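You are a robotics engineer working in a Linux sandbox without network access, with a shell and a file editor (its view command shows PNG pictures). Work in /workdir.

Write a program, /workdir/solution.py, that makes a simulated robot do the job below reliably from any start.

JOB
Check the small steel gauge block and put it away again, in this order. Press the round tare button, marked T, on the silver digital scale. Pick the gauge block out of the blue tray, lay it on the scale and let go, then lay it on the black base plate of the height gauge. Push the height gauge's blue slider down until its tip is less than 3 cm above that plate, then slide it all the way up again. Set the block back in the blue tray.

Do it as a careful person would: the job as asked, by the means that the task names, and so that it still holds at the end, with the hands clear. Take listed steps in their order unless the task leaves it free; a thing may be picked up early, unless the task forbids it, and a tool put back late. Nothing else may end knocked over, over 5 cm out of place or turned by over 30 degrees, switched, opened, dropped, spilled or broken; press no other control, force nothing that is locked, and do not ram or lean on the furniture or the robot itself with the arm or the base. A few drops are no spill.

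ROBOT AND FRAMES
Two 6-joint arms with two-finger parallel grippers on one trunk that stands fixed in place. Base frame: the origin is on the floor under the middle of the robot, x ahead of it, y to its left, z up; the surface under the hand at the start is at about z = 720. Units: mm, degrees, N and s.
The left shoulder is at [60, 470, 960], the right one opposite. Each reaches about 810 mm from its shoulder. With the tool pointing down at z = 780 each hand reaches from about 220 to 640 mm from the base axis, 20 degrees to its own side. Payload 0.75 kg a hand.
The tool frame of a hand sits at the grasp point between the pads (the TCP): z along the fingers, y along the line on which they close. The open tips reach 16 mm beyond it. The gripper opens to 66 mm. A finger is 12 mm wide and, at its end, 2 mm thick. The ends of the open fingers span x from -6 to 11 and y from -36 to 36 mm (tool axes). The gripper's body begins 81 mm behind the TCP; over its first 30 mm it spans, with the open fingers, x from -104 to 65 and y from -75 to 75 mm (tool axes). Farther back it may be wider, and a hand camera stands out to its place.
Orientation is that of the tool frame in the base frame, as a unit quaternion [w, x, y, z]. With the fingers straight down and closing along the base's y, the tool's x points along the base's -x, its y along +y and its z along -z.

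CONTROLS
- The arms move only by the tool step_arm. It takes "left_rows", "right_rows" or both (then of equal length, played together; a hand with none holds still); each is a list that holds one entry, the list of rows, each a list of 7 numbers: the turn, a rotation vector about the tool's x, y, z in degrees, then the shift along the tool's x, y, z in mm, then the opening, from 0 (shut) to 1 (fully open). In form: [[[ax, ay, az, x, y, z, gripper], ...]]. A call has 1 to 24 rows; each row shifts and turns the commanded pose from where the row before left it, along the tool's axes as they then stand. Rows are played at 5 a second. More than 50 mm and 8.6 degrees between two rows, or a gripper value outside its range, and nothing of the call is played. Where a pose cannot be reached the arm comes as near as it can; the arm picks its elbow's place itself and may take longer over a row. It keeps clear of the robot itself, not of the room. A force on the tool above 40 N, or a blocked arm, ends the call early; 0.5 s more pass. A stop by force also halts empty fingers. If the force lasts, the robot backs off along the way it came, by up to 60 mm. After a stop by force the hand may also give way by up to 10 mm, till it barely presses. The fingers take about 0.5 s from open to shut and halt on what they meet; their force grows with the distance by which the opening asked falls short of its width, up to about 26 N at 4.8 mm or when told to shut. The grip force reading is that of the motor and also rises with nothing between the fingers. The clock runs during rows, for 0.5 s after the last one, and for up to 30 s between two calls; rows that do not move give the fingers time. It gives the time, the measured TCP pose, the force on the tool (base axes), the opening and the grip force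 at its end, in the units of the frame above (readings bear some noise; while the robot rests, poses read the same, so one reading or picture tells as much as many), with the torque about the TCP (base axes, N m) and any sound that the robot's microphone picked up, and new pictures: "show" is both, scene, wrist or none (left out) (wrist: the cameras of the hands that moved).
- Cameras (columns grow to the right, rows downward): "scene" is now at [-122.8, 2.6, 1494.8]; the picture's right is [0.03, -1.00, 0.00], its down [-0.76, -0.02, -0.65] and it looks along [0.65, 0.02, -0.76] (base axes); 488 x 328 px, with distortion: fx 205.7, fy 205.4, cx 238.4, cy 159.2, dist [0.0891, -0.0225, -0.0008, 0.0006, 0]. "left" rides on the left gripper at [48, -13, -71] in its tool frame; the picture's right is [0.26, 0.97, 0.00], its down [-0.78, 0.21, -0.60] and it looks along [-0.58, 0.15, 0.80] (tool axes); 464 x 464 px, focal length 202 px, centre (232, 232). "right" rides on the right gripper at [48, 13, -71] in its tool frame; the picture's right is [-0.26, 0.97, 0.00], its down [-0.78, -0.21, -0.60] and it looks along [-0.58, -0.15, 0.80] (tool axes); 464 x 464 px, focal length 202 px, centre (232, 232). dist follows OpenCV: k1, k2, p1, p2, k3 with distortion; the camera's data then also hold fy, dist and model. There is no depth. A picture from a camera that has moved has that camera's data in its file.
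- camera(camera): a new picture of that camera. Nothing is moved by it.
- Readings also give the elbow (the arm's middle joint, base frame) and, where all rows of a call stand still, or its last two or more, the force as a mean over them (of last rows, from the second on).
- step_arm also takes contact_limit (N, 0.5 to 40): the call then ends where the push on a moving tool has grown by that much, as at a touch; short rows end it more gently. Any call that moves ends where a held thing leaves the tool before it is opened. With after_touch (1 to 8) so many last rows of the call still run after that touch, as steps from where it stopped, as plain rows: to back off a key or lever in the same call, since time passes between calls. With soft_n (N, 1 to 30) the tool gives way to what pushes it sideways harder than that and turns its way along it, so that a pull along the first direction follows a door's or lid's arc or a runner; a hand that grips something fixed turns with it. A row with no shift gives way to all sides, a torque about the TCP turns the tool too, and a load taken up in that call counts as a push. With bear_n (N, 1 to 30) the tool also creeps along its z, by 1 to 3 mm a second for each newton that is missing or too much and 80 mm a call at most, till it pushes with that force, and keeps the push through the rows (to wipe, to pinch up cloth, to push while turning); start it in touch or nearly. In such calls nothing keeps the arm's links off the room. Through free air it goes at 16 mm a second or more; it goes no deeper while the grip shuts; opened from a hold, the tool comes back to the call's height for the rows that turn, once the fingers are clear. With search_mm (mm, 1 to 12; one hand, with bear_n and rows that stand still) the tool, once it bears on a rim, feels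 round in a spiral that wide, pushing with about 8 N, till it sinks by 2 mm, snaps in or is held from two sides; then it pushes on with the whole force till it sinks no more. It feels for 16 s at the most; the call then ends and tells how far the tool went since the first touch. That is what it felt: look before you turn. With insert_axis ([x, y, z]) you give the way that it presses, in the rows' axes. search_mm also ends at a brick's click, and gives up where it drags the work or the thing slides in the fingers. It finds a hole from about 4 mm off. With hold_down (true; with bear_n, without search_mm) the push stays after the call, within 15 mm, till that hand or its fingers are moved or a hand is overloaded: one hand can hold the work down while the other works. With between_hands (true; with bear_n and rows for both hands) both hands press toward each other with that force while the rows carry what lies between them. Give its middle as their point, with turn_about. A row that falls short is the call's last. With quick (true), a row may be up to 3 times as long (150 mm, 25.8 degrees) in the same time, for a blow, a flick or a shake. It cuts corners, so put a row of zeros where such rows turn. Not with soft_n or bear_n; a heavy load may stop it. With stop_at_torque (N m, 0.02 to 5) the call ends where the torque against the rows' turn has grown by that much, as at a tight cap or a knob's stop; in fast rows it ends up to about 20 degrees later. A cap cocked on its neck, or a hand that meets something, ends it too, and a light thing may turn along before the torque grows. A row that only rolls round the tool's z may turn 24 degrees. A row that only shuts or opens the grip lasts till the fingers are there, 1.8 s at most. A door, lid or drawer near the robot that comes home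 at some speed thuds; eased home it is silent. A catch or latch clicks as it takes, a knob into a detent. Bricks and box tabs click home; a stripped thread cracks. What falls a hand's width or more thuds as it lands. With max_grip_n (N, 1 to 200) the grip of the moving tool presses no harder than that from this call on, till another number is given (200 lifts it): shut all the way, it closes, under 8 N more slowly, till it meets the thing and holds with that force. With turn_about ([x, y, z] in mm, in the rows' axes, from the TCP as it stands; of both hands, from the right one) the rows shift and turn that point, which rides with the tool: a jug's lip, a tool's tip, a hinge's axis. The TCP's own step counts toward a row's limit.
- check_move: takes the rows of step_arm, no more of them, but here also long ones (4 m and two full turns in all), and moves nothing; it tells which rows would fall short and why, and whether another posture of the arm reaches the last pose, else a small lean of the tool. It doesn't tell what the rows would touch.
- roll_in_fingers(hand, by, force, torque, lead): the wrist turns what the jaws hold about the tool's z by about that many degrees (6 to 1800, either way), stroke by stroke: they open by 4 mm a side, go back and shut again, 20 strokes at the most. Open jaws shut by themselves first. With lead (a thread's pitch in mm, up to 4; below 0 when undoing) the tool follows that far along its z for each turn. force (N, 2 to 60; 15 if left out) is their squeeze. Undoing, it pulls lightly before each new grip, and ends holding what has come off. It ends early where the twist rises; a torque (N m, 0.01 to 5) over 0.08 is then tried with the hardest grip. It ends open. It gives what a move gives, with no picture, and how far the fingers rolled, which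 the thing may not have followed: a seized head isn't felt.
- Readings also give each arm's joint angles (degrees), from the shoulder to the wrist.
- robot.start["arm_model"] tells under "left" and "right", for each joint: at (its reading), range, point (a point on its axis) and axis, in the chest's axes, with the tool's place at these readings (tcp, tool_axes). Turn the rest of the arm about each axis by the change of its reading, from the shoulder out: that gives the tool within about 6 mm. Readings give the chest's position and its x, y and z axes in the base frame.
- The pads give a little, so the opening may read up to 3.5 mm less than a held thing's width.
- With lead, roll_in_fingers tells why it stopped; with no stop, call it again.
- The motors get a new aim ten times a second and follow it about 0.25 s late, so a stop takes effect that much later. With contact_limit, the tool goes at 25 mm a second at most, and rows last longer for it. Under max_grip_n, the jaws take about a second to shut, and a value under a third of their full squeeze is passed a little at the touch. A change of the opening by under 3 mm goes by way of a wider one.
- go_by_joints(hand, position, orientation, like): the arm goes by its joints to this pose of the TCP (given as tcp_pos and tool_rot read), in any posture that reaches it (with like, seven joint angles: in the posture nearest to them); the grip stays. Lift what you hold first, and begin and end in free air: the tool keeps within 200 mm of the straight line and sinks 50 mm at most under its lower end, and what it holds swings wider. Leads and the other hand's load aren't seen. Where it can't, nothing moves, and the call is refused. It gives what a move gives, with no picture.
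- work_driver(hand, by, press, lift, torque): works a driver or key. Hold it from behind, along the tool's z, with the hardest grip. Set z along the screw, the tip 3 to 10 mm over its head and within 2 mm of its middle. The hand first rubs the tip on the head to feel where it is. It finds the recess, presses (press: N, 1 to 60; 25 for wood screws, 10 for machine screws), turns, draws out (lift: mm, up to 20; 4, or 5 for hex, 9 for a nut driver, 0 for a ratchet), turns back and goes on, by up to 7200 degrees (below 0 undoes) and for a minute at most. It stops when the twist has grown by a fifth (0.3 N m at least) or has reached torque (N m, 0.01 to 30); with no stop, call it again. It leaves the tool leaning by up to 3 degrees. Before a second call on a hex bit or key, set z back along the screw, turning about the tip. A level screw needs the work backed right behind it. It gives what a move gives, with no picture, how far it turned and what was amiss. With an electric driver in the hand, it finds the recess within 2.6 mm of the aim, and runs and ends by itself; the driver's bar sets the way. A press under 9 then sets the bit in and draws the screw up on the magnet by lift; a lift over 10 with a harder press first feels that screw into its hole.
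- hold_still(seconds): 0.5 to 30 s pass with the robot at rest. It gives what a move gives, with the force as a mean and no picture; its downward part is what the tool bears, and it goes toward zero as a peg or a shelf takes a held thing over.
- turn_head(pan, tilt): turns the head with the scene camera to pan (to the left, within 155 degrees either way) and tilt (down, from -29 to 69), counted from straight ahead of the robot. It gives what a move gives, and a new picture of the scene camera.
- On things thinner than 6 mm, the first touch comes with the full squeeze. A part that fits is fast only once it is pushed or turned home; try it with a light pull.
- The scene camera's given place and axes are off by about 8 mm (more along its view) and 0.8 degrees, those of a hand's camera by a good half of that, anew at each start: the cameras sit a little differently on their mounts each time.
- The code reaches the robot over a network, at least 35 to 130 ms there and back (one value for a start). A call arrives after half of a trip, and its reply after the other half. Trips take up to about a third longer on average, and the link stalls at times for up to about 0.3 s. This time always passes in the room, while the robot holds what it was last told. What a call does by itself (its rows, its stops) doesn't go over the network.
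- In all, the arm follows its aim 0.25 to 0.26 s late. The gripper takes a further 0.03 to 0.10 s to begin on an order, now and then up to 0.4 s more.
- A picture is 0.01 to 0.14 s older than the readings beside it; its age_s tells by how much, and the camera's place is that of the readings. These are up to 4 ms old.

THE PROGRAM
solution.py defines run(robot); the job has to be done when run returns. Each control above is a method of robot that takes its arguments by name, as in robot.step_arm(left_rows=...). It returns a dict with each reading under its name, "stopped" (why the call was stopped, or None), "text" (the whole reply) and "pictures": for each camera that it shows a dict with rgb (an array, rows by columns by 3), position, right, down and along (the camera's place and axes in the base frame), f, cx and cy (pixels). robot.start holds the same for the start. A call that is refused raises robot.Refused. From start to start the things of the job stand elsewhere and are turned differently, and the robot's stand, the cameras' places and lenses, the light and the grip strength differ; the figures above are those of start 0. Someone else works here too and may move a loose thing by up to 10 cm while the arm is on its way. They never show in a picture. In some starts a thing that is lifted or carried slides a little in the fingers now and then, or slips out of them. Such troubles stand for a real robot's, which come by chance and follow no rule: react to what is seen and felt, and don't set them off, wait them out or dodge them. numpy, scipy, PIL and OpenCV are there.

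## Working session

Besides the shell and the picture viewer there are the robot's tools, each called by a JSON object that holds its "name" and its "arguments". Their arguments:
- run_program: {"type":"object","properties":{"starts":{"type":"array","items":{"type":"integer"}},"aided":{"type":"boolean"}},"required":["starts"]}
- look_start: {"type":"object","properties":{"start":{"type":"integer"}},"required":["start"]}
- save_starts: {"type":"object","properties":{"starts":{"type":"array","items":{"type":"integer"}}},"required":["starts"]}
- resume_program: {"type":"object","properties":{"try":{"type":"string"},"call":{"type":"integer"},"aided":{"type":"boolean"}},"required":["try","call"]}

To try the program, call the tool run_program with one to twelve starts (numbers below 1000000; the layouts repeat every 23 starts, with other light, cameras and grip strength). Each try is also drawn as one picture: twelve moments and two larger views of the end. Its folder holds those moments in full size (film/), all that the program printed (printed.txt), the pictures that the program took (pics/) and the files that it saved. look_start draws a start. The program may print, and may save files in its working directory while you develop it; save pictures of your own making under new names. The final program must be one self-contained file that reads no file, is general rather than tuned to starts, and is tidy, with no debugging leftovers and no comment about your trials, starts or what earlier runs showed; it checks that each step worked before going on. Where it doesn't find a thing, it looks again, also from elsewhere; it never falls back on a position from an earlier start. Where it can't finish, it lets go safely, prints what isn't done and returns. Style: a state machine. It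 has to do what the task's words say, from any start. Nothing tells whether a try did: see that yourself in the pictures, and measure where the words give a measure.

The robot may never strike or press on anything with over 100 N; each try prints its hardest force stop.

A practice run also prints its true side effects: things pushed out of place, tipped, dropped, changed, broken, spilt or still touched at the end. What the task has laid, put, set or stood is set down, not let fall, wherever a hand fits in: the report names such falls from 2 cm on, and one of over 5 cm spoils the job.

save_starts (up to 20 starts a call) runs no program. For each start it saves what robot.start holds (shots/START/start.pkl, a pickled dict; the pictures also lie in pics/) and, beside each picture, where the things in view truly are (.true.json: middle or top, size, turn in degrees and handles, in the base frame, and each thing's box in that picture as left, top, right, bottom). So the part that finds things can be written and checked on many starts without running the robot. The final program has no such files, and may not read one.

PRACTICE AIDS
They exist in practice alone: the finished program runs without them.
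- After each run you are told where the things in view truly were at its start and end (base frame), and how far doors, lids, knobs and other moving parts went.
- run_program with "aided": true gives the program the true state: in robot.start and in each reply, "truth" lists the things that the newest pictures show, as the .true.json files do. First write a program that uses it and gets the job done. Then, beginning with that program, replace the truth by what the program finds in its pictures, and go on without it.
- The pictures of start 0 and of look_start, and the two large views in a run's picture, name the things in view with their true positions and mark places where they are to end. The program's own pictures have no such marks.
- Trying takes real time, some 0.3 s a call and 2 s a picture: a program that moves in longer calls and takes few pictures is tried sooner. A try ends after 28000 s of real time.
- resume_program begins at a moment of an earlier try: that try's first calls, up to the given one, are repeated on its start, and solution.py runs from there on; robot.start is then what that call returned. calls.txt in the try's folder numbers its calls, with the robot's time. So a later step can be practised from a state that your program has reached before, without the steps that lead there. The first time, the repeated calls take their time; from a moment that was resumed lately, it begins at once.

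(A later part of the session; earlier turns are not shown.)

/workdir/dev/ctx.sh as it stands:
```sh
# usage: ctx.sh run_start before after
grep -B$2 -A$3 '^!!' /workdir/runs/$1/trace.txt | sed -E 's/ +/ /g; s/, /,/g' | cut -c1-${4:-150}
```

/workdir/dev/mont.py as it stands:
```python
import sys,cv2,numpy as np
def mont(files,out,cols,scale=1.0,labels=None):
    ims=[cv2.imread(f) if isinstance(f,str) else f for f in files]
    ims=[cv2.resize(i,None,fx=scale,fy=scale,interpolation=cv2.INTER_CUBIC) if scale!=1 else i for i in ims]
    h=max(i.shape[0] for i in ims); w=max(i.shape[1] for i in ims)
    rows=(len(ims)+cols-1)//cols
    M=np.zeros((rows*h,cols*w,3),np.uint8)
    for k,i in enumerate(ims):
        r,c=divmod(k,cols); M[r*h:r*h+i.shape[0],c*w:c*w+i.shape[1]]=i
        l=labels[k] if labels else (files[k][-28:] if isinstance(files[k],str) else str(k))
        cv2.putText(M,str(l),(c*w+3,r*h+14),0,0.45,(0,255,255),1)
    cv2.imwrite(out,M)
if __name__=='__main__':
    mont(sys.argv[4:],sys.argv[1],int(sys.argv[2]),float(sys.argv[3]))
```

{"name": "run_program", "arguments": {"starts": [1,3,5,7,10,13,14,18]}}

```text
start 1: the program ran to its end; ended at 542 s after 245 calls; force stops 0; side effects: none; picture: runs/019_start1/film.png
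truly, at the start (base frame, mm): digital scale tare button middle [334.0, -150.0, 739.0], slid to -0.0 (shut 0.0, open 2.0); gauge block middle [300.0, 85.0, 728.0], turned -90.0 degrees; digital scale pan top [438.0, -95.0, 738.0], turned -90.0 degrees; height gauge plate top [468.0, 185.0, 760.0], turned -90.0 degrees; gauge slider middle [555.0, 182.0, 908.0], slid to 1.5 (shut 0.0, open 90.0); parts tray top [300.0, 85.0, 724.0], turned 0.0 degrees; parts tray middle [300.0, 85.0, 737.0], turned 0.0 degrees; digital scale middle [420.0, -95.0, 729.0], turned -90.0 degrees; height gauge middle [495.0, 185.0, 858.0], turned -90.0 degrees
truly, at the end (base frame, mm): digital scale tare button middle [334.0, -150.0, 739.0], slid to -0.0 (shut 0.0, open 2.0); gauge block middle [301.0, 87.0, 728.0], turned -90.0 degrees; digital scale pan top [438.0, -95.0, 738.0], turned -90.0 degrees; height gauge plate top [468.0, 185.0, 760.0], turned -90.0 degrees; gauge slider middle [555.0, 182.0, 908.0], slid to 1.7 (shut 0.0, open 90.0); parts tray top [300.0, 85.0, 724.0], turned 0.0 degrees; wiping cloth middle [505.0, 580.0, 730.0], turned -87.0 degrees
truly, parts that move: digital scale tare button slides from 0 (shut) to 2 (open) mm: -0 at the start, -0 to -0 on the way, -0 at the end; gauge slider slides from 0 (shut) to 90 (open) mm: 1.5 at the start, 1.5 to 1.7 on the way, 1.7 at the end
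Could not pick up the block: the block slipped out of the fingers.
Could not lay the block down: the block slipped out of the fingers.
Could not pick up the block: something holds the fingers up.
Could not pick up the block: something holds the fingers up.
Could not lay the block down: the block slipped out of the fingers.
Could not pick up the block: the block slipped out of the fingers.
Could not lay the block down: the block slipped out of the fingers.
The job is done.

start 3: the program ran to its end; ended at 566 s after 235 calls; force stops 0; side effects: none; picture: runs/019_start3/film.png
truly, at the start (base frame, mm): digital scale tare button middle [384.0, -40.0, 739.0], slid to -0.0 (shut 0.0, open 2.0); gauge block middle [350.0, 195.0, 728.0], turned -90.0 degrees; digital scale pan top [488.0, 15.0, 738.0], turned -90.0 degrees; height gauge plate top [518.0, 295.0, 760.0], turned -90.0 degrees; gauge slider middle [605.0, 292.0, 908.0], slid to 1.5 (shut 0.0, open 90.0); parts tray top [350.0, 195.0, 724.0], turned 0.0 degrees; digital scale middle [470.0, 15.0, 729.0], turned -90.0 degrees; parts tray middle [350.0, 195.0, 737.0], turned 0.0 degrees
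truly, at the end (base frame, mm): gauge block middle [382.0, 199.0, 728.0], turned 86.0 degrees; digital scale pan top [488.0, 15.0, 738.0], turned -90.0 degrees; height gauge plate top [518.0, 295.0, 760.0], turned -90.0 degrees; gauge slider middle [605.0, 292.0, 908.0], slid to 1.7 (shut 0.0, open 90.0); parts tray top [363.0, 200.0, 724.0], turned -1.0 degrees
truly, parts that move: digital scale tare button slides from 0 (shut) to 2 (open) mm: -0 at the start, -0 to -0 on the way, -0 at the end; gauge slider slides from 0 (shut) to 90 (open) mm: 1.5 at the start, 1.5 to 1.7 on the way, 1.7 at the end
Could not pick up the block: the block slipped out of the fingers.
Could not lay the block down: the block slipped out of the fingers.
Could not pick up the block: the block slipped out of the fingers.
Could not pick up the block: the block has moved.
Could not pick up the block: the block slipped out of the fingers.
Could not lay the block down: the block slipped out of the fingers.
Could not lay the block down: the block slipped out of the fingers.
The job is done.

start 5: the program ran to its end; ended at 526 s after 254 calls; force stops 0; side effects: none; picture: runs/019_start5/film.png
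truly, at the start (base frame, mm): digital scale tare button middle [322.0, -371.0, 739.0], slid to -0.0 (shut 0.0, open 2.0); gauge block middle [464.0, -181.0, 728.0], turned -135.0 degrees; digital scale pan top [434.0, -406.0, 738.0], turned -135.0 degrees; height gauge plate top [653.0, -229.0, 760.0], turned -135.0 degrees; gauge slider middle [713.0, -293.0, 908.0], slid to 1.5 (shut 0.0, open 90.0); parts tray top [464.0, -181.0, 724.0], turned -45.0 degrees; milled part middle [735.0, 571.0, 946.0], turned -135.0 degrees; digital scale middle [422.0, -393.0, 729.0], turned -135.0 degrees; milled part middle [819.0, 486.0, 976.0], turned -135.0 degrees
truly, at the end (base frame, mm): digital scale tare button middle [322.0, -371.0, 739.0], slid to -0.0 (shut 0.0, open 2.0); gauge block middle [465.0, -181.0, 728.0], turned -136.0 degrees; digital scale pan top [434.0, -406.0, 738.0], turned -135.0 degrees; height gauge plate top [653.0, -229.0, 760.0], turned -135.0 degrees; gauge slider middle [713.0, -293.0, 907.0], slid to 1.9 (shut 0.0, open 90.0); parts tray top [464.0, -181.0, 724.0], turned -45.0 degrees; digital scale middle [422.0, -393.0, 729.0], turned -135.0 degrees; aluminium blank middle [475.0, -595.0, 732.0], turned -132.0 degrees
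truly, parts that move: digital scale tare button slides from 0 (shut) to 2 (open) mm: -0 at the start, -0 to -0 on the way, -0 at the end; gauge slider slides from 0 (shut) to 90 (open) mm: 1.5 at the start, 1.5 to 1.9 on the way, 1.9 at the end
Could not lay the block down: the block slipped out of the fingers.
Could not lay the block down: the block slipped out of the fingers.
Could not lay the block down: the gauge has moved.
Could not lay the block down: the gauge has moved.
Could not lay the block down: the gauge has moved.
Could not lay the block down: the gauge has moved.
Could not pick up the block: the block has moved.
Could not lay the block down: the block slipped out of the fingers.
The job is done.

start 7: the program ran to its end; ended at 461 s after 183 calls; force stops 0; side effects: none; picture: runs/019_start7/film.png
truly, at the start (base frame, mm): digital scale tare button middle [334.0, -187.0, 739.0], slid to -0.0 (shut 0.0, open 2.0); gauge block middle [300.0, 48.0, 728.0], turned -90.0 degrees; digital scale pan top [438.0, -132.0, 738.0], turned -90.0 degrees; height gauge plate top [468.0, 148.0, 760.0], turned -90.0 degrees; gauge slider middle [555.0, 145.0, 908.0], slid to 1.5 (shut 0.0, open 90.0); parts tray top [300.0, 48.0, 724.0], turned 0.0 degrees; parts tray middle [300.0, 48.0, 737.0], turned 0.0 degrees; digital scale middle [420.0, -132.0, 729.0], turned -90.0 degrees; height gauge middle [495.0, 148.0, 858.0], turned -90.0 degrees
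truly, at the end (base frame, mm): digital scale tare button middle [334.0, -187.0, 739.0], slid to -0.0 (shut 0.0, open 2.0); gauge block middle [304.0, 33.0, 734.0], turned -122.0 degrees; digital scale pan top [438.0, -132.0, 738.0], turned -90.0 degrees; height gauge plate top [468.0, 148.0, 760.0], turned -90.0 degrees; gauge slider middle [555.0, 145.0, 908.0], slid to 1.8 (shut 0.0, open 90.0); parts tray top [303.0, 31.0, 724.0], turned -1.0 degrees; wiping cloth middle [505.0, 480.0, 730.0], turned -87.0 degrees
truly, parts that move: digital scale tare button slides from 0 (shut) to 2 (open) mm: -0 at the start, -0 to -0 on the way, -0 at the end; gauge slider slides from 0 (shut) to 90 (open) mm: 1.5 at the start, 1.5 to 1.8 on the way, 1.8 at the end
Could not lay the block down: the block slipped out of the fingers.
Could not lay the block down: the block slipped out of the fingers.
Could not lay the block down: the block slipped out of the fingers.
Could not lay the block down: the block slipped out of the fingers.
The job is done.

start 10: the program ran to its end; ended at 463 s after 193 calls; force stops 0; side effects: none; picture: runs/019_start10/film.png
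truly, at the start (base frame, mm): digital scale tare button middle [443.0, 170.0, 739.0], slid to -0.0 (shut 0.0, open 2.0); gauge block middle [253.0, 313.0, 728.0], turned -45.0 degrees; digital scale pan top [478.0, 283.0, 738.0], turned -45.0 degrees; height gauge plate top [301.0, 502.0, 760.0], turned -45.0 degrees; gauge slider middle [365.0, 561.0, 908.0], slid to 1.5 (shut 0.0, open 90.0); parts tray top [253.0, 313.0, 724.0], turned 45.0 degrees; height gauge middle [320.0, 521.0, 858.0], turned -45.0 degrees; parts tray middle [253.0, 313.0, 737.0], turned 45.0 degrees
truly, at the end (base frame, mm): digital scale tare button middle [443.0, 170.0, 739.0], slid to -0.0 (shut 0.0, open 2.0); gauge block middle [269.0, 327.0, 728.0], turned 135.0 degrees; digital scale pan top [478.0, 283.0, 738.0], turned -45.0 degrees; height gauge plate top [301.0, 502.0, 760.0], turned -45.0 degrees; gauge slider middle [365.0, 561.0, 908.0], slid to 1.6 (shut 0.0, open 90.0); parts tray top [253.0, 313.0, 724.0], turned 45.0 degrees; height gauge middle [320.0, 521.0, 858.0], turned -45.0 degrees; parts tray middle [253.0, 313.0, 737.0], turned 45.0 degrees; chip brush middle [525.0, 500.0, 728.0], turned -39.0 degrees
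truly, parts that move: digital scale tare button slides from 0 (shut) to 2 (open) mm: -0 at the start, -0 to -0 on the way, -0 at the end; gauge slider slides from 0 (shut) to 90 (open) mm: 1.5 at the start, 1.5 to 1.6 on the way, 1.6 at the end
Could not pick up the block: the block slipped out of the fingers.
Could not lay the block down: the block slipped out of the fingers.
Could not lay the block down: the block slipped out of the fingers.
Could not lay the block down: the block slipped out of the fingers.
The job is done.

start 13: the program ran to its end; ended at 397 s after 181 calls; force stops 0; side effects: none; picture: runs/019_start13/film.png
truly, at the start (base frame, mm): digital scale tare button middle [384.0, 94.0, 739.0], slid to -0.0 (shut 0.0, open 2.0); gauge block middle [350.0, 329.0, 728.0], turned -90.0 degrees; digital scale pan top [488.0, 149.0, 738.0], turned -90.0 degrees; height gauge plate top [518.0, 429.0, 760.0], turned -90.0 degrees; gauge slider middle [605.0, 426.0, 908.0], slid to 1.5 (shut 0.0, open 90.0); parts tray top [350.0, 329.0, 724.0], turned 0.0 degrees; parts tray middle [350.0, 329.0, 737.0], turned 0.0 degrees
truly, at the end (base frame, mm): gauge block middle [347.0, 328.0, 728.0], turned 91.0 degrees; digital scale pan top [488.0, 149.0, 738.0], turned -90.0 degrees; height gauge plate top [518.0, 429.0, 760.0], turned -90.0 degrees; gauge slider middle [605.0, 426.0, 908.0], slid to 1.7 (shut 0.0, open 90.0); parts tray top [348.0, 328.0, 724.0], turned 1.0 degrees; parts tray middle [348.0, 328.0, 737.0], turned 1.0 degrees; height gauge middle [545.0, 429.0, 858.0], turned -90.0 degrees
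truly, parts that move: digital scale tare button slides from 0 (shut) to 2 (open) mm: -0 at the start, -0 to -0 on the way, -0 at the end; gauge slider slides from 0 (shut) to 90 (open) mm: 1.5 at the start, 1.5 to 1.7 on the way, 1.7 at the end
Could not lay the block down: the block slipped out of the fingers.
Could not lay the block down: the block slipped out of the fingers.
Could not lay the block down: the block slipped out of the fingers.
The job is done.

start 14: the program ran to its end; ended at 486 s after 203 calls; force stops 0; side effects: none; picture: runs/019_start14/film.png
truly, at the start (base frame, mm): digital scale tare button middle [245.0, -156.0, 739.0], slid to -0.0 (shut 0.0, open 2.0); gauge block middle [387.0, 34.0, 728.0], turned -135.0 degrees; digital scale pan top [358.0, -191.0, 738.0], turned -135.0 degrees; height gauge plate top [577.0, -14.0, 760.0], turned -135.0 degrees; gauge slider middle [636.0, -78.0, 908.0], slid to 1.5 (shut 0.0, open 90.0); parts tray top [387.0, 34.0, 724.0], turned -45.0 degrees; digital scale middle [345.0, -178.0, 729.0], turned -135.0 degrees; parts tray middle [387.0, 34.0, 737.0], turned -45.0 degrees; aluminium blank middle [398.0, -380.0, 732.0], turned -132.0 degrees; chip brush middle [575.0, -238.0, 728.0], turned -129.0 degrees
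truly, at the end (base frame, mm): gauge block middle [367.0, 72.0, 728.0], turned 23.0 degrees; digital scale pan top [357.0, -192.0, 738.0], turned -135.0 degrees; height gauge plate top [577.0, -14.0, 760.0], turned -135.0 degrees; gauge slider middle [636.0, -78.0, 908.0], slid to 1.7 (shut 0.0, open 90.0); parts tray top [387.0, 33.0, 724.0], turned -45.0 degrees; milled part middle [317.0, -546.0, 732.0], turned -139.0 degrees; aluminium blank middle [398.0, -380.0, 732.0], turned -132.0 degrees
truly, parts that move: digital scale tare button slides from 0 (shut) to 2 (open) mm: -0 at the start, -0 to -0 on the way, -0 at the end; gauge slider slides from 0 (shut) to 90 (open) mm: 1.5 at the start, 1.5 to 1.7 on the way, 1.7 at the end
Could not pick up the block: the block slipped out of the fingers.
Could not lay the block down: the block slipped out of the fingers.
Could not lay the block down: the block slipped out of the fingers.
Could not pick up the block: the block was not where it had been.
Could not pick up the block: the block was not where it had been.
Could not lay the block down: the block slipped out of the fingers.
The job is done.

start 18: the program ran to its end; ended at 464 s after 194 calls; force stops 0; side effects: none; picture: runs/019_start18/film.png
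truly, at the start (base frame, mm): digital scale tare button middle [384.0, -141.0, 739.0], slid to -0.0 (shut 0.0, open 2.0); gauge block middle [350.0, 94.0, 728.0], turned -90.0 degrees; digital scale pan top [488.0, -86.0, 738.0], turned -90.0 degrees; height gauge plate top [518.0, 194.0, 760.0], turned -90.0 degrees; gauge slider middle [605.0, 191.0, 908.0], slid to 1.5 (shut 0.0, open 90.0); parts tray top [350.0, 94.0, 724.0], turned 0.0 degrees; digital scale middle [470.0, -86.0, 729.0], turned -90.0 degrees; parts tray middle [350.0, 94.0, 737.0], turned 0.0 degrees; height gauge middle [545.0, 194.0, 858.0], turned -90.0 degrees
truly, at the end (base frame, mm): digital scale tare button middle [384.0, -141.0, 739.0], slid to -0.0 (shut 0.0, open 2.0); gauge block middle [350.0, 115.0, 728.0], turned 100.0 degrees; digital scale pan top [488.0, -86.0, 738.0], turned -90.0 degrees; height gauge plate top [518.0, 194.0, 760.0], turned -90.0 degrees; gauge slider middle [605.0, 191.0, 908.0], slid to 1.7 (shut 0.0, open 90.0); parts tray top [347.0, 114.0, 724.0], turned 10.0 degrees
truly, parts that move: digital scale tare button slides from 0 (shut) to 2 (open) mm: -0 at the start, -0 to -0 on the way, -0 at the end; gauge slider slides from 0 (shut) to 90 (open) mm: 1.5 at the start, 1.5 to 1.7 on the way, 1.7 at the end
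Could not lay the block down: the block slipped out of the fingers.
Could not lay the block down: the block slipped out of the fingers.
Could not pick up the block: the block was not where it had been.
Could not lay the block down: the block slipped out of the fingers.
The job is done.
```

```bash
cd /workdir; python dev/sum.py 019 | sed 's/!!the block slipped out of the fingers!!/SLIP/g; s/heard: thud[^|!S]*/thud /g'; grep -H -E "carry|plan_drag|DROP|!!" runs/019_start{18,7,3}/trace.txt | cut -d/ -f2- | sed 's/trace.txt: *//' | cut -c1-120
```

```text
019_start1 542s |find 03ov.44 |pick |seek s-2n SLIP |pick |seek s+0n |lay SLIP |pick |seek s+0n |lay s+2 |check |pick s+7 !!something holds the fingers up!! |pick s+8 !!something holds the fingers up!! |pick s+1n |lay SLIP |pick |seek s+1n SLIP |pick |seek s+2 |lay s+3 |check |pick s-1n |lay SLIP |pick |seek s+1n |lay s+0 |check |clear
019_start3 566s |find 03ov.44 |pick |seek s+1n SLIP |pick |seek s+2 |lay SLIP |pick |seek s-0n SLIP |pick |seek s+1n |lay s+3 |check |pick !!the block has moved!! |pick s-1n SLIP |pick |seek s+0n |lay SLIP |pick |seek 46fbX s+0n |lay s-0 |check |pick s+0n |lay SLIP |pick |seek s+1n |lay 68tr.43 s-1 |check |clear
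019_start5 526s |find |pick |seek s+0n |lay SLIP |pick |seek s-0n |lay s+1 |check |pick s+0n |lay SLIP |pick |seek |drag s-0 |pick s-1n |lay 33trX !!the gauge has moved!! |lay 36trX !!the gauge has moved!! |lay 39trX !!the gauge has moved!! |lay 42trX !!the gauge has moved!! |lay s+3 |check |pick !!the block has moved!! |pick |drag s+0 |pick s-2n |lay SLIP |pick |seek s-0n |lay 67trX s-0 |check |clear
019_start7 461s |find 03ov.43 |pick |seek s-2n |lay SLIP |pick |seek 13fb.44 s-2n |lay s-0 |check 19fb.45 |pick 23fb.45 s-1n |lay SLIP |pick |seek 29fb.49 s-2n |lay s+2 |check |pick s-3n |lay SLIP |pick |seek s-3n |lay thud SLIP |pick |seek 45fbL1.52 47fbL1.74 48fbL1.6 49fbL1.62 s+0n |lay s+12 |check 53fbL1.67 |clear
019_start10 463s |find |pick |seek s+1n SLIP |pick |seek s-0n |lay SLIP |pick |seek |drag s-1 |pick s-1n |lay s-1 |check |pick s+0n |lay SLIP |pick |seek s-2n |lay s+3 |check |pick s-2n |lay SLIP |pick |seek s-1n |lay s-2 |check |clear
019_start13 397s |find 03ov.44 |pick |seek s+0n |lay SLIP |pick |seek s-1n |lay s+0 |check |pick s-2n |lay SLIP |pick |seek s-0n |lay s+1 |check |pick s+0n |lay SLIP |pick |seek |drag s+2 |pick s+0n |lay s+1 |check |clear
019_start14 486s |find 02ov.48 03ov.48 |pick |seek s+0n SLIP |pick |seek s-0n |lay SLIP |pick |seek s-2n |lay s+0 |check |pick s-1n |lay SLIP |pick |seek 32fbX !!the block was not where it had been!! |pick |seek 35fbX !!the block was not where it had been!! |pick |seek 37fb.46 s-1n |lay 42tr.48 s+1 |check |pick s-2n |lay SLIP |pick |seek s+1n |lay s+0 |check |clear
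019_start18 464s |find 03ov.46 |pick |seek s+1n |lay SLIP |pick |seek 11fbX 13fb.48 16fb.45 s-1n |lay s+0 |check |pick F35 s-2n |lay SLIP |pick |seek 29fbX !!the block was not where it had been!! |pick |seek s-3n |lay 37tr.4 s+5 |check |pick s-2n |lay SLIP |pick |seek s+1n |lay s+0 |check |clear
019_start18/carry 2.47 left 20 0 44.0
019_start18/DROP 8 [414.5, -6.3, 905.6]
019_start18/!! the block slipped out of the fingers
019_start18/carry 9.67 right 25 3 49.0
019_start18/carry 2.67 left 36 2 44.0
019_start18/DROP 0 [477.6, -38.0, 824.1]
019_start18/!! the block slipped out of the fingers
019_start18/carry 3.17 left 42 2 44.0
019_start18/!! the block was not where it had been
019_start18/carry 1.0 left 25 2 44.0
019_start18/carry 2.41 left 25 2 44.0
019_start18/DROP 0 [462.5, 177.0, 829.4]
019_start18/!! the block slipped out of the fingers
019_start18/carry 2.19 left 25 2 44.0
019_start7/carry 0.4 right 8 0 44.0
019_start7/DROP 6 [408.5, -94.8, 873.9]
019_start7/!! the block slipped out of the fingers
019_start7/carry 0.16 right 8 0 44.0
019_start7/carry 4.03 right 36 1 59.0
019_start7/DROP 7 [438.2, -133.2, 810.4]
019_start7/!! the block slipped out of the fingers
019_start7/carry 3.31 right 36 0 44.0
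019_start7/carry 3.73 right 36 0 44.0
019_start7/DROP 0 [441.5, 94.0, 858.6]
019_start7/!! the block slipped out of the fingers
019_start7/carry 4.0 right 36 0 44.0
019_start7/!! the block slipped out of the fingers
019_start7/carry 0.96 right 8 2 33.0
019_start3/carry 1.14 left 20 2 44.0
019_start3/!! the block slipped out of the fingers
019_start3/carry 0.58 left 14 2 44.0
019_start3/DROP 2 [414.8, 127.2, 860.0]
019_start3/!! the block slipped out of the fingers
019_start3/carry 0.47 left 14 2 44.0
019_start3/!! the block slipped out of the fingers
019_start3/carry 0.53 left 14 2 44.0
019_start3/carry 1.18 left 25 2 44.0
019_start3/!! the block has moved
019_start3/carry 1.62 left 30 2 44.0
019_start3/!! the block slipped out of the fingers
019_start3/carry 1.39 left 25 2 44.0
019_start3/DROP 13 [482.5, 138.4, 861.4]
019_start3/!! the block slipped out of the fingers
019_start3/carry 1.49 left 20 2 44.0
019_start3/carry 0.96 left 14 2 44.0
019_start3/DROP 4 [376.2, 221.3, 863.1]
019_start3/!! the block slipped out of the fingers
019_start3/carry 6.94 left 20 0 34.0
```

```bash
cd /workdir; for s in 1 3 10 14; do grep -n -B5 "^!! the block slipped" runs/019_start$s/trace.txt | grep -v DROP | awk '/--/{if(!d)printf "%s",b; b="";d=0;next}{b=b $0 "\n"}END{printf "%s",b}' | grep -B3 "left the tool" | sed 's/, /,/g' | cut -c1-170; echo; done | head -70; grep -l "left the tool" runs/01[4-9]*/trace.txt | xargs grep -c "left the tool"
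```

```text
31-   #19 l 84.4 1 [294.6,80.1,744.2] miss [0.2,-0.0,-0.9] F [-0.2,-1.5,5.9] w 44.3 0.1 j 37.5
32-  sink None miss [0.2,-0.0,-1.8]
33-   #20 l 86.0 0 [294.2,80.3,743.8] miss  F [-2.2,6.1,5.0] w 19.0 32.9 j 37.6
34-   #21 l 88.2 5 [291.0,86.9,786.2] miss [-3.2,6.6,-18.8] F [0.1,-0.2,-0.7] w 0.0 24.2 j 31.6 stopped in row 6 (left hand): the held thing left the tool; the commanded 



31-   #19 r 81.8 1 [394.6,20.8,745.6] miss [-1.0,-1.3,-2.6] F [-6.9,-9.2,3.9] w 58.9 0.1 j 59.2
32-  sink None miss [-1.0,-1.3,0.2]
33-   #20 r 83.3 0 [394.9,21.3,745.4] miss  F [-4.9,-6.3,3.6] w 34.2 19.9 j 59.2
34-   #21 r 85.7 4 [390.3,14.1,781.2] miss [-4.6,-7.2,-23.8] F [3.4,5.4,1.0] w 0.0 14.7 j 55.5 stopped in row 5 (right hand): the held thing left the tool; the commanded 

runs/015_start11/trace.txt:1
runs/015_start3/trace.txt:3
runs/015_start8/trace.txt:1
runs/016_start13/trace.txt:1
runs/017_start18/trace.txt:1
runs/017_start3/trace.txt:1
runs/017_start47/trace.txt:1
runs/019_start1/trace.txt:2
runs/019_start10/trace.txt:1
runs/019_start14/trace.txt:1
runs/019_start3/trace.txt:3
runs/019_start7/trace.txt:1
```

```bash
cd /workdir; sh dev/ctx.sh 019_start5 7 0 150 | grep -v "^--" | sed -n '17,48p'; sh dev/ctx.sh 019_start1 8 0 150 | grep -B8 "holds the"; grep -A7 "DROP 0" runs/019_start18/trace.txt | head -3; grep -E "sv|fb" runs/019_start18/trace.txt | sed -n '3,12p' | cut -c1-120
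```

```text
 #116 r 275.4 1 [581.1,-247.8,826.3] miss [-2.3,-0.2,-5.4] F [7.5,2.8,2.0] w 18.8 33.2 j 41.1
 #117 r 276.2 0 [580.9,-248.0,825.9] miss F [7.0,3.2,2.4] w 18.8 33.0 j 41.1
 33tr FAIL lv [-5.7,8.5,9.2] 1.2s
 #118 r 279.0 4 [565.7,-259.4,890.5] miss [-3.9,-0.0,-18.0] F [19.5,8.0,-4.9] w 18.8 32.5 j 32.9
 #119 r 280.0 1 [567.1,-261.1,904.0] miss [-2.5,-1.7,-4.5] F [1.7,1.1,-9.4] w 18.8 32.8 j 31.6
 #120 r 280.7 0 [567.3,-261.1,904.5] miss F [1.6,1.9,-9.5] w 18.8 33.2 j 31.6
 34sv OK gauge 0.58 0.16 [669.6,-240.0,720.0] -43.92 -2.24 lv [0.5,3.8,2.0] 2.1s
!! the gauge has moved
 #125 r 291.5 1 [580.6,-248.3,829.9] miss [-0.8,-1.0,-1.7] F [4.6,1.8,4.9] w 18.8 32.7 j 40.1
 #126 r 292.2 0 [580.5,-248.6,829.5] miss F [2.4,1.3,5.2] w 18.8 33.3 j 40.1
 36tr FAIL lv [-5.8,9.3,10.2] 1.1s
 #127 r 295.0 4 [564.2,-258.7,884.4] miss [-3.5,0.4,-24.0] F [11.7,5.2,-6.7] w 18.8 33.2 j 33.2
 #128 r 296.0 1 [566.7,-259.6,906.7] miss [-1.0,-0.5,-1.7] F [11.8,4.9,-5.6] w 18.8 32.8 j 30.9
 #129 r 296.7 0 [566.9,-259.6,907.1] miss F [11.5,5.1,-4.9] w 18.8 33.5 j 30.9
 37sv OK gauge 0.57 0.17 [669.4,-239.3,720.0] -44.07 -2.36 lv [0.8,4.1,2.8] 1.6s
!! the gauge has moved
 #134 r 306.2 1 [580.8,-247.8,830.3] miss [-0.5,-0.3,-1.4] F [3.0,3.2,5.6] w 18.8 33.0 j 40.2
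 #135 r 306.9 0 [580.6,-247.9,829.9] miss F [3.1,2.1,4.6] w 18.8 32.9 j 40.2
 39tr FAIL lv [-5.9,9.3,10.2] 0.9s
 #136 r 309.5 4 [563.7,-260.8,884.4] miss [-3.8,-1.5,-24.0] F [4.7,2.4,-8.1] w 18.8 32.8 j 33.1
 #137 r 310.5 1 [567.0,-260.8,905.8] miss [-0.5,-1.5,-2.6] F [5.9,2.8,-8.0] w 18.8 33.3 j 30.9
 #138 r 311.2 0 [567.1,-260.7,906.3] miss F [5.9,2.7,-8.1] w 18.8 33.0 j 30.9
 40sv OK gauge 0.59 0.17 [670.1,-241.0,720.0] -43.64 -2.55 lv [0.1,3.5,1.0] 1.9s
!! the gauge has moved
 #143 r 321.6 1 [582.6,-250.2,830.0] miss [-0.3,0.8,-1.7] F [4.1,2.4,4.4] w 18.8 32.4 j 40.3
 #144 r 322.3 0 [582.4,-250.3,829.8] miss F [4.2,2.2,4.6] w 18.8 33.1 j 40.3
 42tr FAIL lv [-7.0,8.6,7.8] 1.6s
 #145 r 325.5 4 [566.4,-263.0,886.3] miss [-2.8,-0.2,-22.1] F [19.7,7.6,-4.3] w 18.8 32.8 j 32.9
 #146 r 326.5 1 [567.9,-264.6,907.0] miss [-1.3,-1.8,-1.4] F [13.3,5.8,-5.6] w 18.8 33.1 j 30.7
 #147 r 327.2 0 [567.9,-264.7,907.3] miss F [14.0,5.1,-5.4] w 18.8 32.8 j 30.6
 43sv OK gauge 0.6 0.17 [671.1,-240.5,720.0] -43.99 -3.61 lv [0.8,3.8,4.0] 1.7s
!! the gauge has moved
 #91 l 242.9 0 [412.4,-73.1,771.8] miss F [4.5,-6.4,-5.0] w 58.8 0.0 j 57.8
 29fb OK 0 0.57 0.63 [412.0,-74.2,738.0] -327.11 0.0 lv [0.7,1.3,0.7] scale 0.8s
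 #92 l 244.7 1 [414.4,-74.8,770.1] miss [2.8,-1.3,4.7] F [12.9,-18.4,-5.0] w 58.8 0.0 j 57.8
 #93 l 245.7 1 [412.2,-74.6,768.1] miss [0.6,-1.1,2.9] F [10.9,-17.1,-4.2] w 58.8 0.1 j 57.8
 #94 l 246.7 1 [411.5,-74.0,767.6] miss [-0.1,-0.5,3.4] F [-4.4,7.8,-0.6] w 58.8 0.0 j 57.8
 #95 l 247.7 1 [411.8,-74.5,768.0] miss [0.2,-1.0,4.0] F [3.3,-4.0,0.6] w 58.8 0.0 j 57.8
 #96 l 248.6 1 [411.0,-75.5,767.8] miss [-0.6,-2.0,3.6] F [-2.1,2.3,1.5] w 58.8 0.1 j 57.8
 sink 18.57 miss [-0.6,-2.0,7.4]
!! something holds the fingers up
--
 #110 l 279.8 0 [412.0,-73.6,770.6] miss F [12.4,-19.7,-5.5] w 58.7 0.0 j 57.8
 33fb OK 0 0.55 0.63 [412.2,-74.0,738.0] -326.94 0.0 lv [0.8,1.4,0.6] scale 1.5s
 #111 l 282.4 1 [412.8,-75.2,769.6] miss [1.1,-1.9,5.3] F [11.3,-16.1,-2.6] w 58.7 0.0 j 57.8
 #112 l 283.4 1 [412.2,-74.2,767.3] miss [0.5,-0.9,2.3] F [8.6,-13.2,-2.2] w 58.7 0.0 j 57.8
 #113 l 284.4 1 [411.7,-73.7,765.7] miss [-0.0,-0.4,1.9] F [8.9,-13.4,0.1] w 58.7 0.0 j 57.8
 #114 l 285.3 1 [410.5,-73.7,765.4] miss [-1.2,-0.4,2.4] F [-7.7,11.1,1.6] w 58.7 0.0 j 57.7
 #115 l 286.3 1 [412.4,-74.2,768.5] miss [0.7,-0.9,5.6] F [-12.6,20.6,4.3] w 58.7 0.2 j 57.7
 sink 17.47 miss [0.7,-0.9,8.1]
!! something holds the fingers up
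  DROP 0 [477.6, -38.0, 824.1]
   #86 l 228.7 0 [477.4, -38.2, 824.2] miss  F [15.6, -21.2, -6.5] w 0.0 22.0 j 49.4
!! the block slipped out of the fingers
  06sv OK tray 0.52 0.59 [347.3, 93.4, 720.0] 0.92 0.0 lv [2.0, -1.3, 0.7]  2.5s
  07fb OK 0 0.71 0.75 [344.7, 93.5, 724.0] 1.86 0.0 lv [2.0, -1.2, 0.3] tray 0.6s
  08fb OK 0 0.73 0.75 [345.8, 92.5, 724.0] 1.69 0.0 lv [1.8, -1.0, 0.9] tray 0.8s
  09fb OK 0 0.64 0.75 [345.6, 92.7, 724.0] 2.22 0.0 lv [1.7, -0.8, 1.4] tray 1.3s
  10sv OK scale 0.69 0.57 [469.8, -88.0, 720.0] 0.96 0.0 lv [1.8, -0.2, -0.9]  1.6s
  11fb FAIL lv [1.8, -0.2, -0.9] tray 13.1s
  12sv OK scale 0.65 0.74 [467.7, -85.9, 720.0] 0.93 0.0 lv [1.6, -1.3, 2.9]  1.5s
  13fb OK 0 0.48 0.75 [400.0, 42.4, 720.0] 172.59 0.0 lv [1.6, -1.3, 2.9] None 11.1s
  14fb OK 0 0.58 0.63 [404.8, 45.1, 720.0] 171.59 0.0 lv [0.1, 0.0, 2.8] None 1.0s
  15fb OK 0 0.7 0.58 [400.3, 48.4, 720.0] 173.55 0.0 lv [0.1, 0.1, 3.4] None 1.2s
```

```bash
cd /workdir; python dev/mont.py /workdir/v/m.jpg 3 0.55 runs/019_start18/{11,13,16}fb.jpg runs/019_start5/{32sv,33tr,34sv}.jpg runs/019_start7/{49fb,50sv,51tr}.jpg | tail -1; grep -A14 "51tr" runs/019_start7/trace.txt | sed 's/, /,/g' | cut -c1-130; grep  -E "sv OK tray|tr OK tray" runs/019_start{7,18,3}/trace.txt | cut -c1-140
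```

```text
  51tr OK tray 0.57 0.24 [304.2,31.7,720.0] 2.14 0.0 lv [-0.5,-1.2,6.2]  0.6s
   #172 r 442.9 2 [308.6,32.9,762.4] miss [1.4,1.2,3.2] F [2.9,5.2,4.6] w 7.9 33.1 j 54.4
   #173 r 443.8 1 [307.7,32.1,757.5] miss [0.5,0.4,1.1] F [4.8,9.0,7.1] w 7.9 33.3 j 54.8
   #174 r 444.8 1 [308.2,33.4,757.5] miss [1.0,1.7,6.0] F [-0.1,-2.0,11.2] w 7.9 33.1 j 54.8
  sink 7.1 miss [1.0,1.7,12.3]
   #175 r 445.8 1 [308.0,33.4,757.5] miss [-0.2,0.0,-10.1] F [7.6,16.1,0.9] w 7.9 33.1 j 54.8
   #176 r 447.8 0 [306.6,30.4,755.3] miss  F [3.8,8.8,0.0] w 32.8 0.1 j 54.8
   #177 r 449.0 2 [303.0,24.0,784.5] miss [-3.6,-6.4,-20.8] F [5.2,9.9,-8.3] w 32.8 0.0 j 51.6
   #178 r 450.0 1 [305.0,28.9,803.9] miss [-1.6,-1.5,-1.4] F [3.3,10.1,-5.9] w 32.8 0.1 j 49.8
== check 3 call 178
   #179 r 451.4 3 [289.2,29.0,887.1] miss [1.9,-1.1,-0.6] F [0.2,-3.1,-8.5] w 32.8 0.1 j 42.3
   #180 r 453.1 0 [289.0,30.0,889.2] miss  F [-0.8,0.5,-7.8] w 65.8 0.0 j 42.3
   #181 r 454.0 0 [289.0,30.2,889.7] miss  F [0.6,0.5,-7.6] w 65.8 0.0 j 42.3
  52sv OK tray 0.68 0.62 [311.9,36.5,720.0] 0.95 0.0 lv [1.0,-1.8,4.9]  1.4s
  53fb OK 1 0.67 0.75 [312.6,37.6,724.0] 181.29 0.0 lv [1.0,-1.8,4.5] tray 0.9s
runs/019_start7/trace.txt:  04sv OK tray 0.65 0.56 [298.2, 52.2, 720.0] 2.19 0.0 lv [0.6, 2.2, 6.1]  2.5s
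runs/019_start7/trace.txt:  06sv OK tray 0.6 0.62 [299.0, 51.9, 720.0] 2.33 0.0 lv [0.6, 1.7, 5.9]  2.2s
runs/019_start7/trace.txt:  44sv OK tray 0.68 0.66 [307.6, 32.4, 720.0] 1.14 0.0 lv [-0.1, 0.6, 6.1]  1.5s
runs/019_start7/trace.txt:  46sv OK tray 0.65 0.44 [300.6, 33.9, 720.0] 1.31 0.0 lv [0.5, 2.0, 5.7]  1.8s
runs/019_start7/trace.txt:  50sv OK tray 0.68 0.54 [307.7, 32.6, 720.0] 1.33 0.0 lv [-0.5, -1.3, 4.9]  1.6s
runs/019_start7/trace.txt:  51tr OK tray 0.57 0.24 [304.2, 31.7, 720.0] 2.14 0.0 lv [-0.5, -1.2, 6.2]  0.6s
runs/019_start7/trace.txt:  52sv OK tray 0.68 0.62 [311.9, 36.5, 720.0] 0.95 0.0 lv [1.0, -1.8, 4.9]  1.4s
runs/019_start18/trace.txt:  04sv OK tray 0.63 0.63 [347.4, 93.8, 720.0] 1.29 0.0 lv [2.3, -0.2, 0.8]  2.5s
runs/019_start18/trace.txt:  06sv OK tray 0.52 0.59 [347.3, 93.4, 720.0] 0.92 0.0 lv [2.0, -1.3, 0.7]  2.5s
runs/019_start18/trace.txt:  51sv OK tray 0.61 0.37 [343.6, 112.7, 720.0] 10.97 0.0 lv [1.0, -1.9, 2.6]  1.4s
runs/019_start18/trace.txt:  52tr OK tray 0.6 0.18 [343.7, 112.1, 720.0] 11.23 0.0 lv [1.0, -1.6, 2.3]  0.8s
runs/019_start18/trace.txt:  53sv OK tray 0.61 0.6 [343.3, 113.9, 720.0] 10.95 0.0 lv [1.8, -1.6, 2.3]  1.9s
runs/019_start3/trace.txt:  04sv OK tray 0.65 0.64 [358.1, 197.5, 720.0] -0.07 0.0 lv [0.9, -4.9, 0.7]  2.3s
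runs/019_start3/trace.txt:  06sv OK tray 0.51 0.61 [352.0, 199.9, 720.0] 0.17 0.0 lv [0.6, -2.0, 1.7]  2.5s
runs/019_start3/trace.txt:  10sv OK tray 0.67 0.55 [351.0, 198.4, 720.0] -0.01 0.0 lv [1.5, -2.6, 0.7]  2.3s
runs/019_start3/trace.txt:  12sv OK tray 0.61 0.67 [350.6, 186.7, 720.0] -0.21 0.0 lv [-2.9, -1.4, -5.6]  1.9s
runs/019_start3/trace.txt:  16sv OK tray 0.62 0.28 [358.0, 202.9, 720.0] -0.81 0.0 lv [1.3, -1.5, -0.9]  1.7s
runs/019_start3/trace.txt:  18sv OK tray 0.66 0.66 [360.2, 204.4, 720.0] -0.1 0.0 lv [1.1, -2.3, 0.9]  1.2s
runs/019_start3/trace.txt:  22sv OK tray 0.66 0.56 [362.4, 204.0, 720.0] -0.3 0.0 lv [1.8, -3.2, 0.7]  1.8s
runs/019_start3/trace.txt:  24sv OK tray 0.51 0.74 [367.5, 200.1, 720.0] -0.44 0.0 lv [-0.0, -3.5, -1.5]  2.3s
runs/019_start3/trace.txt:  61sv OK tray 0.64 0.52 [362.8, 203.4, 720.0] -1.36 0.0 lv [1.7, -1.7, 0.5]  2.2s
runs/019_start3/trace.txt:  63sv OK tray 0.73 0.66 [359.2, 208.8, 720.0] -2.06 0.0 lv [4.1, -2.0, 1.5]  1.4s
runs/019_start3/trace.txt:  67sv OK tray 0.63 0.42 [368.9, 207.6, 720.0] -1.18 0.0 lv [1.5, -4.3, 1.7]  2.2s
runs/019_start3/trace.txt:  68tr OK tray 0.43 0.2 [364.9, 205.6, 720.0] 1.32 0.0 lv [1.5, -4.2, 1.4]  1.3s
runs/019_start3/trace.txt:  69sv OK tray 0.58 0.53 [356.3, 201.1, 720.0] -2.03 0.0 lv [-0.5, 0.2, 0.7]  1.9s
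```

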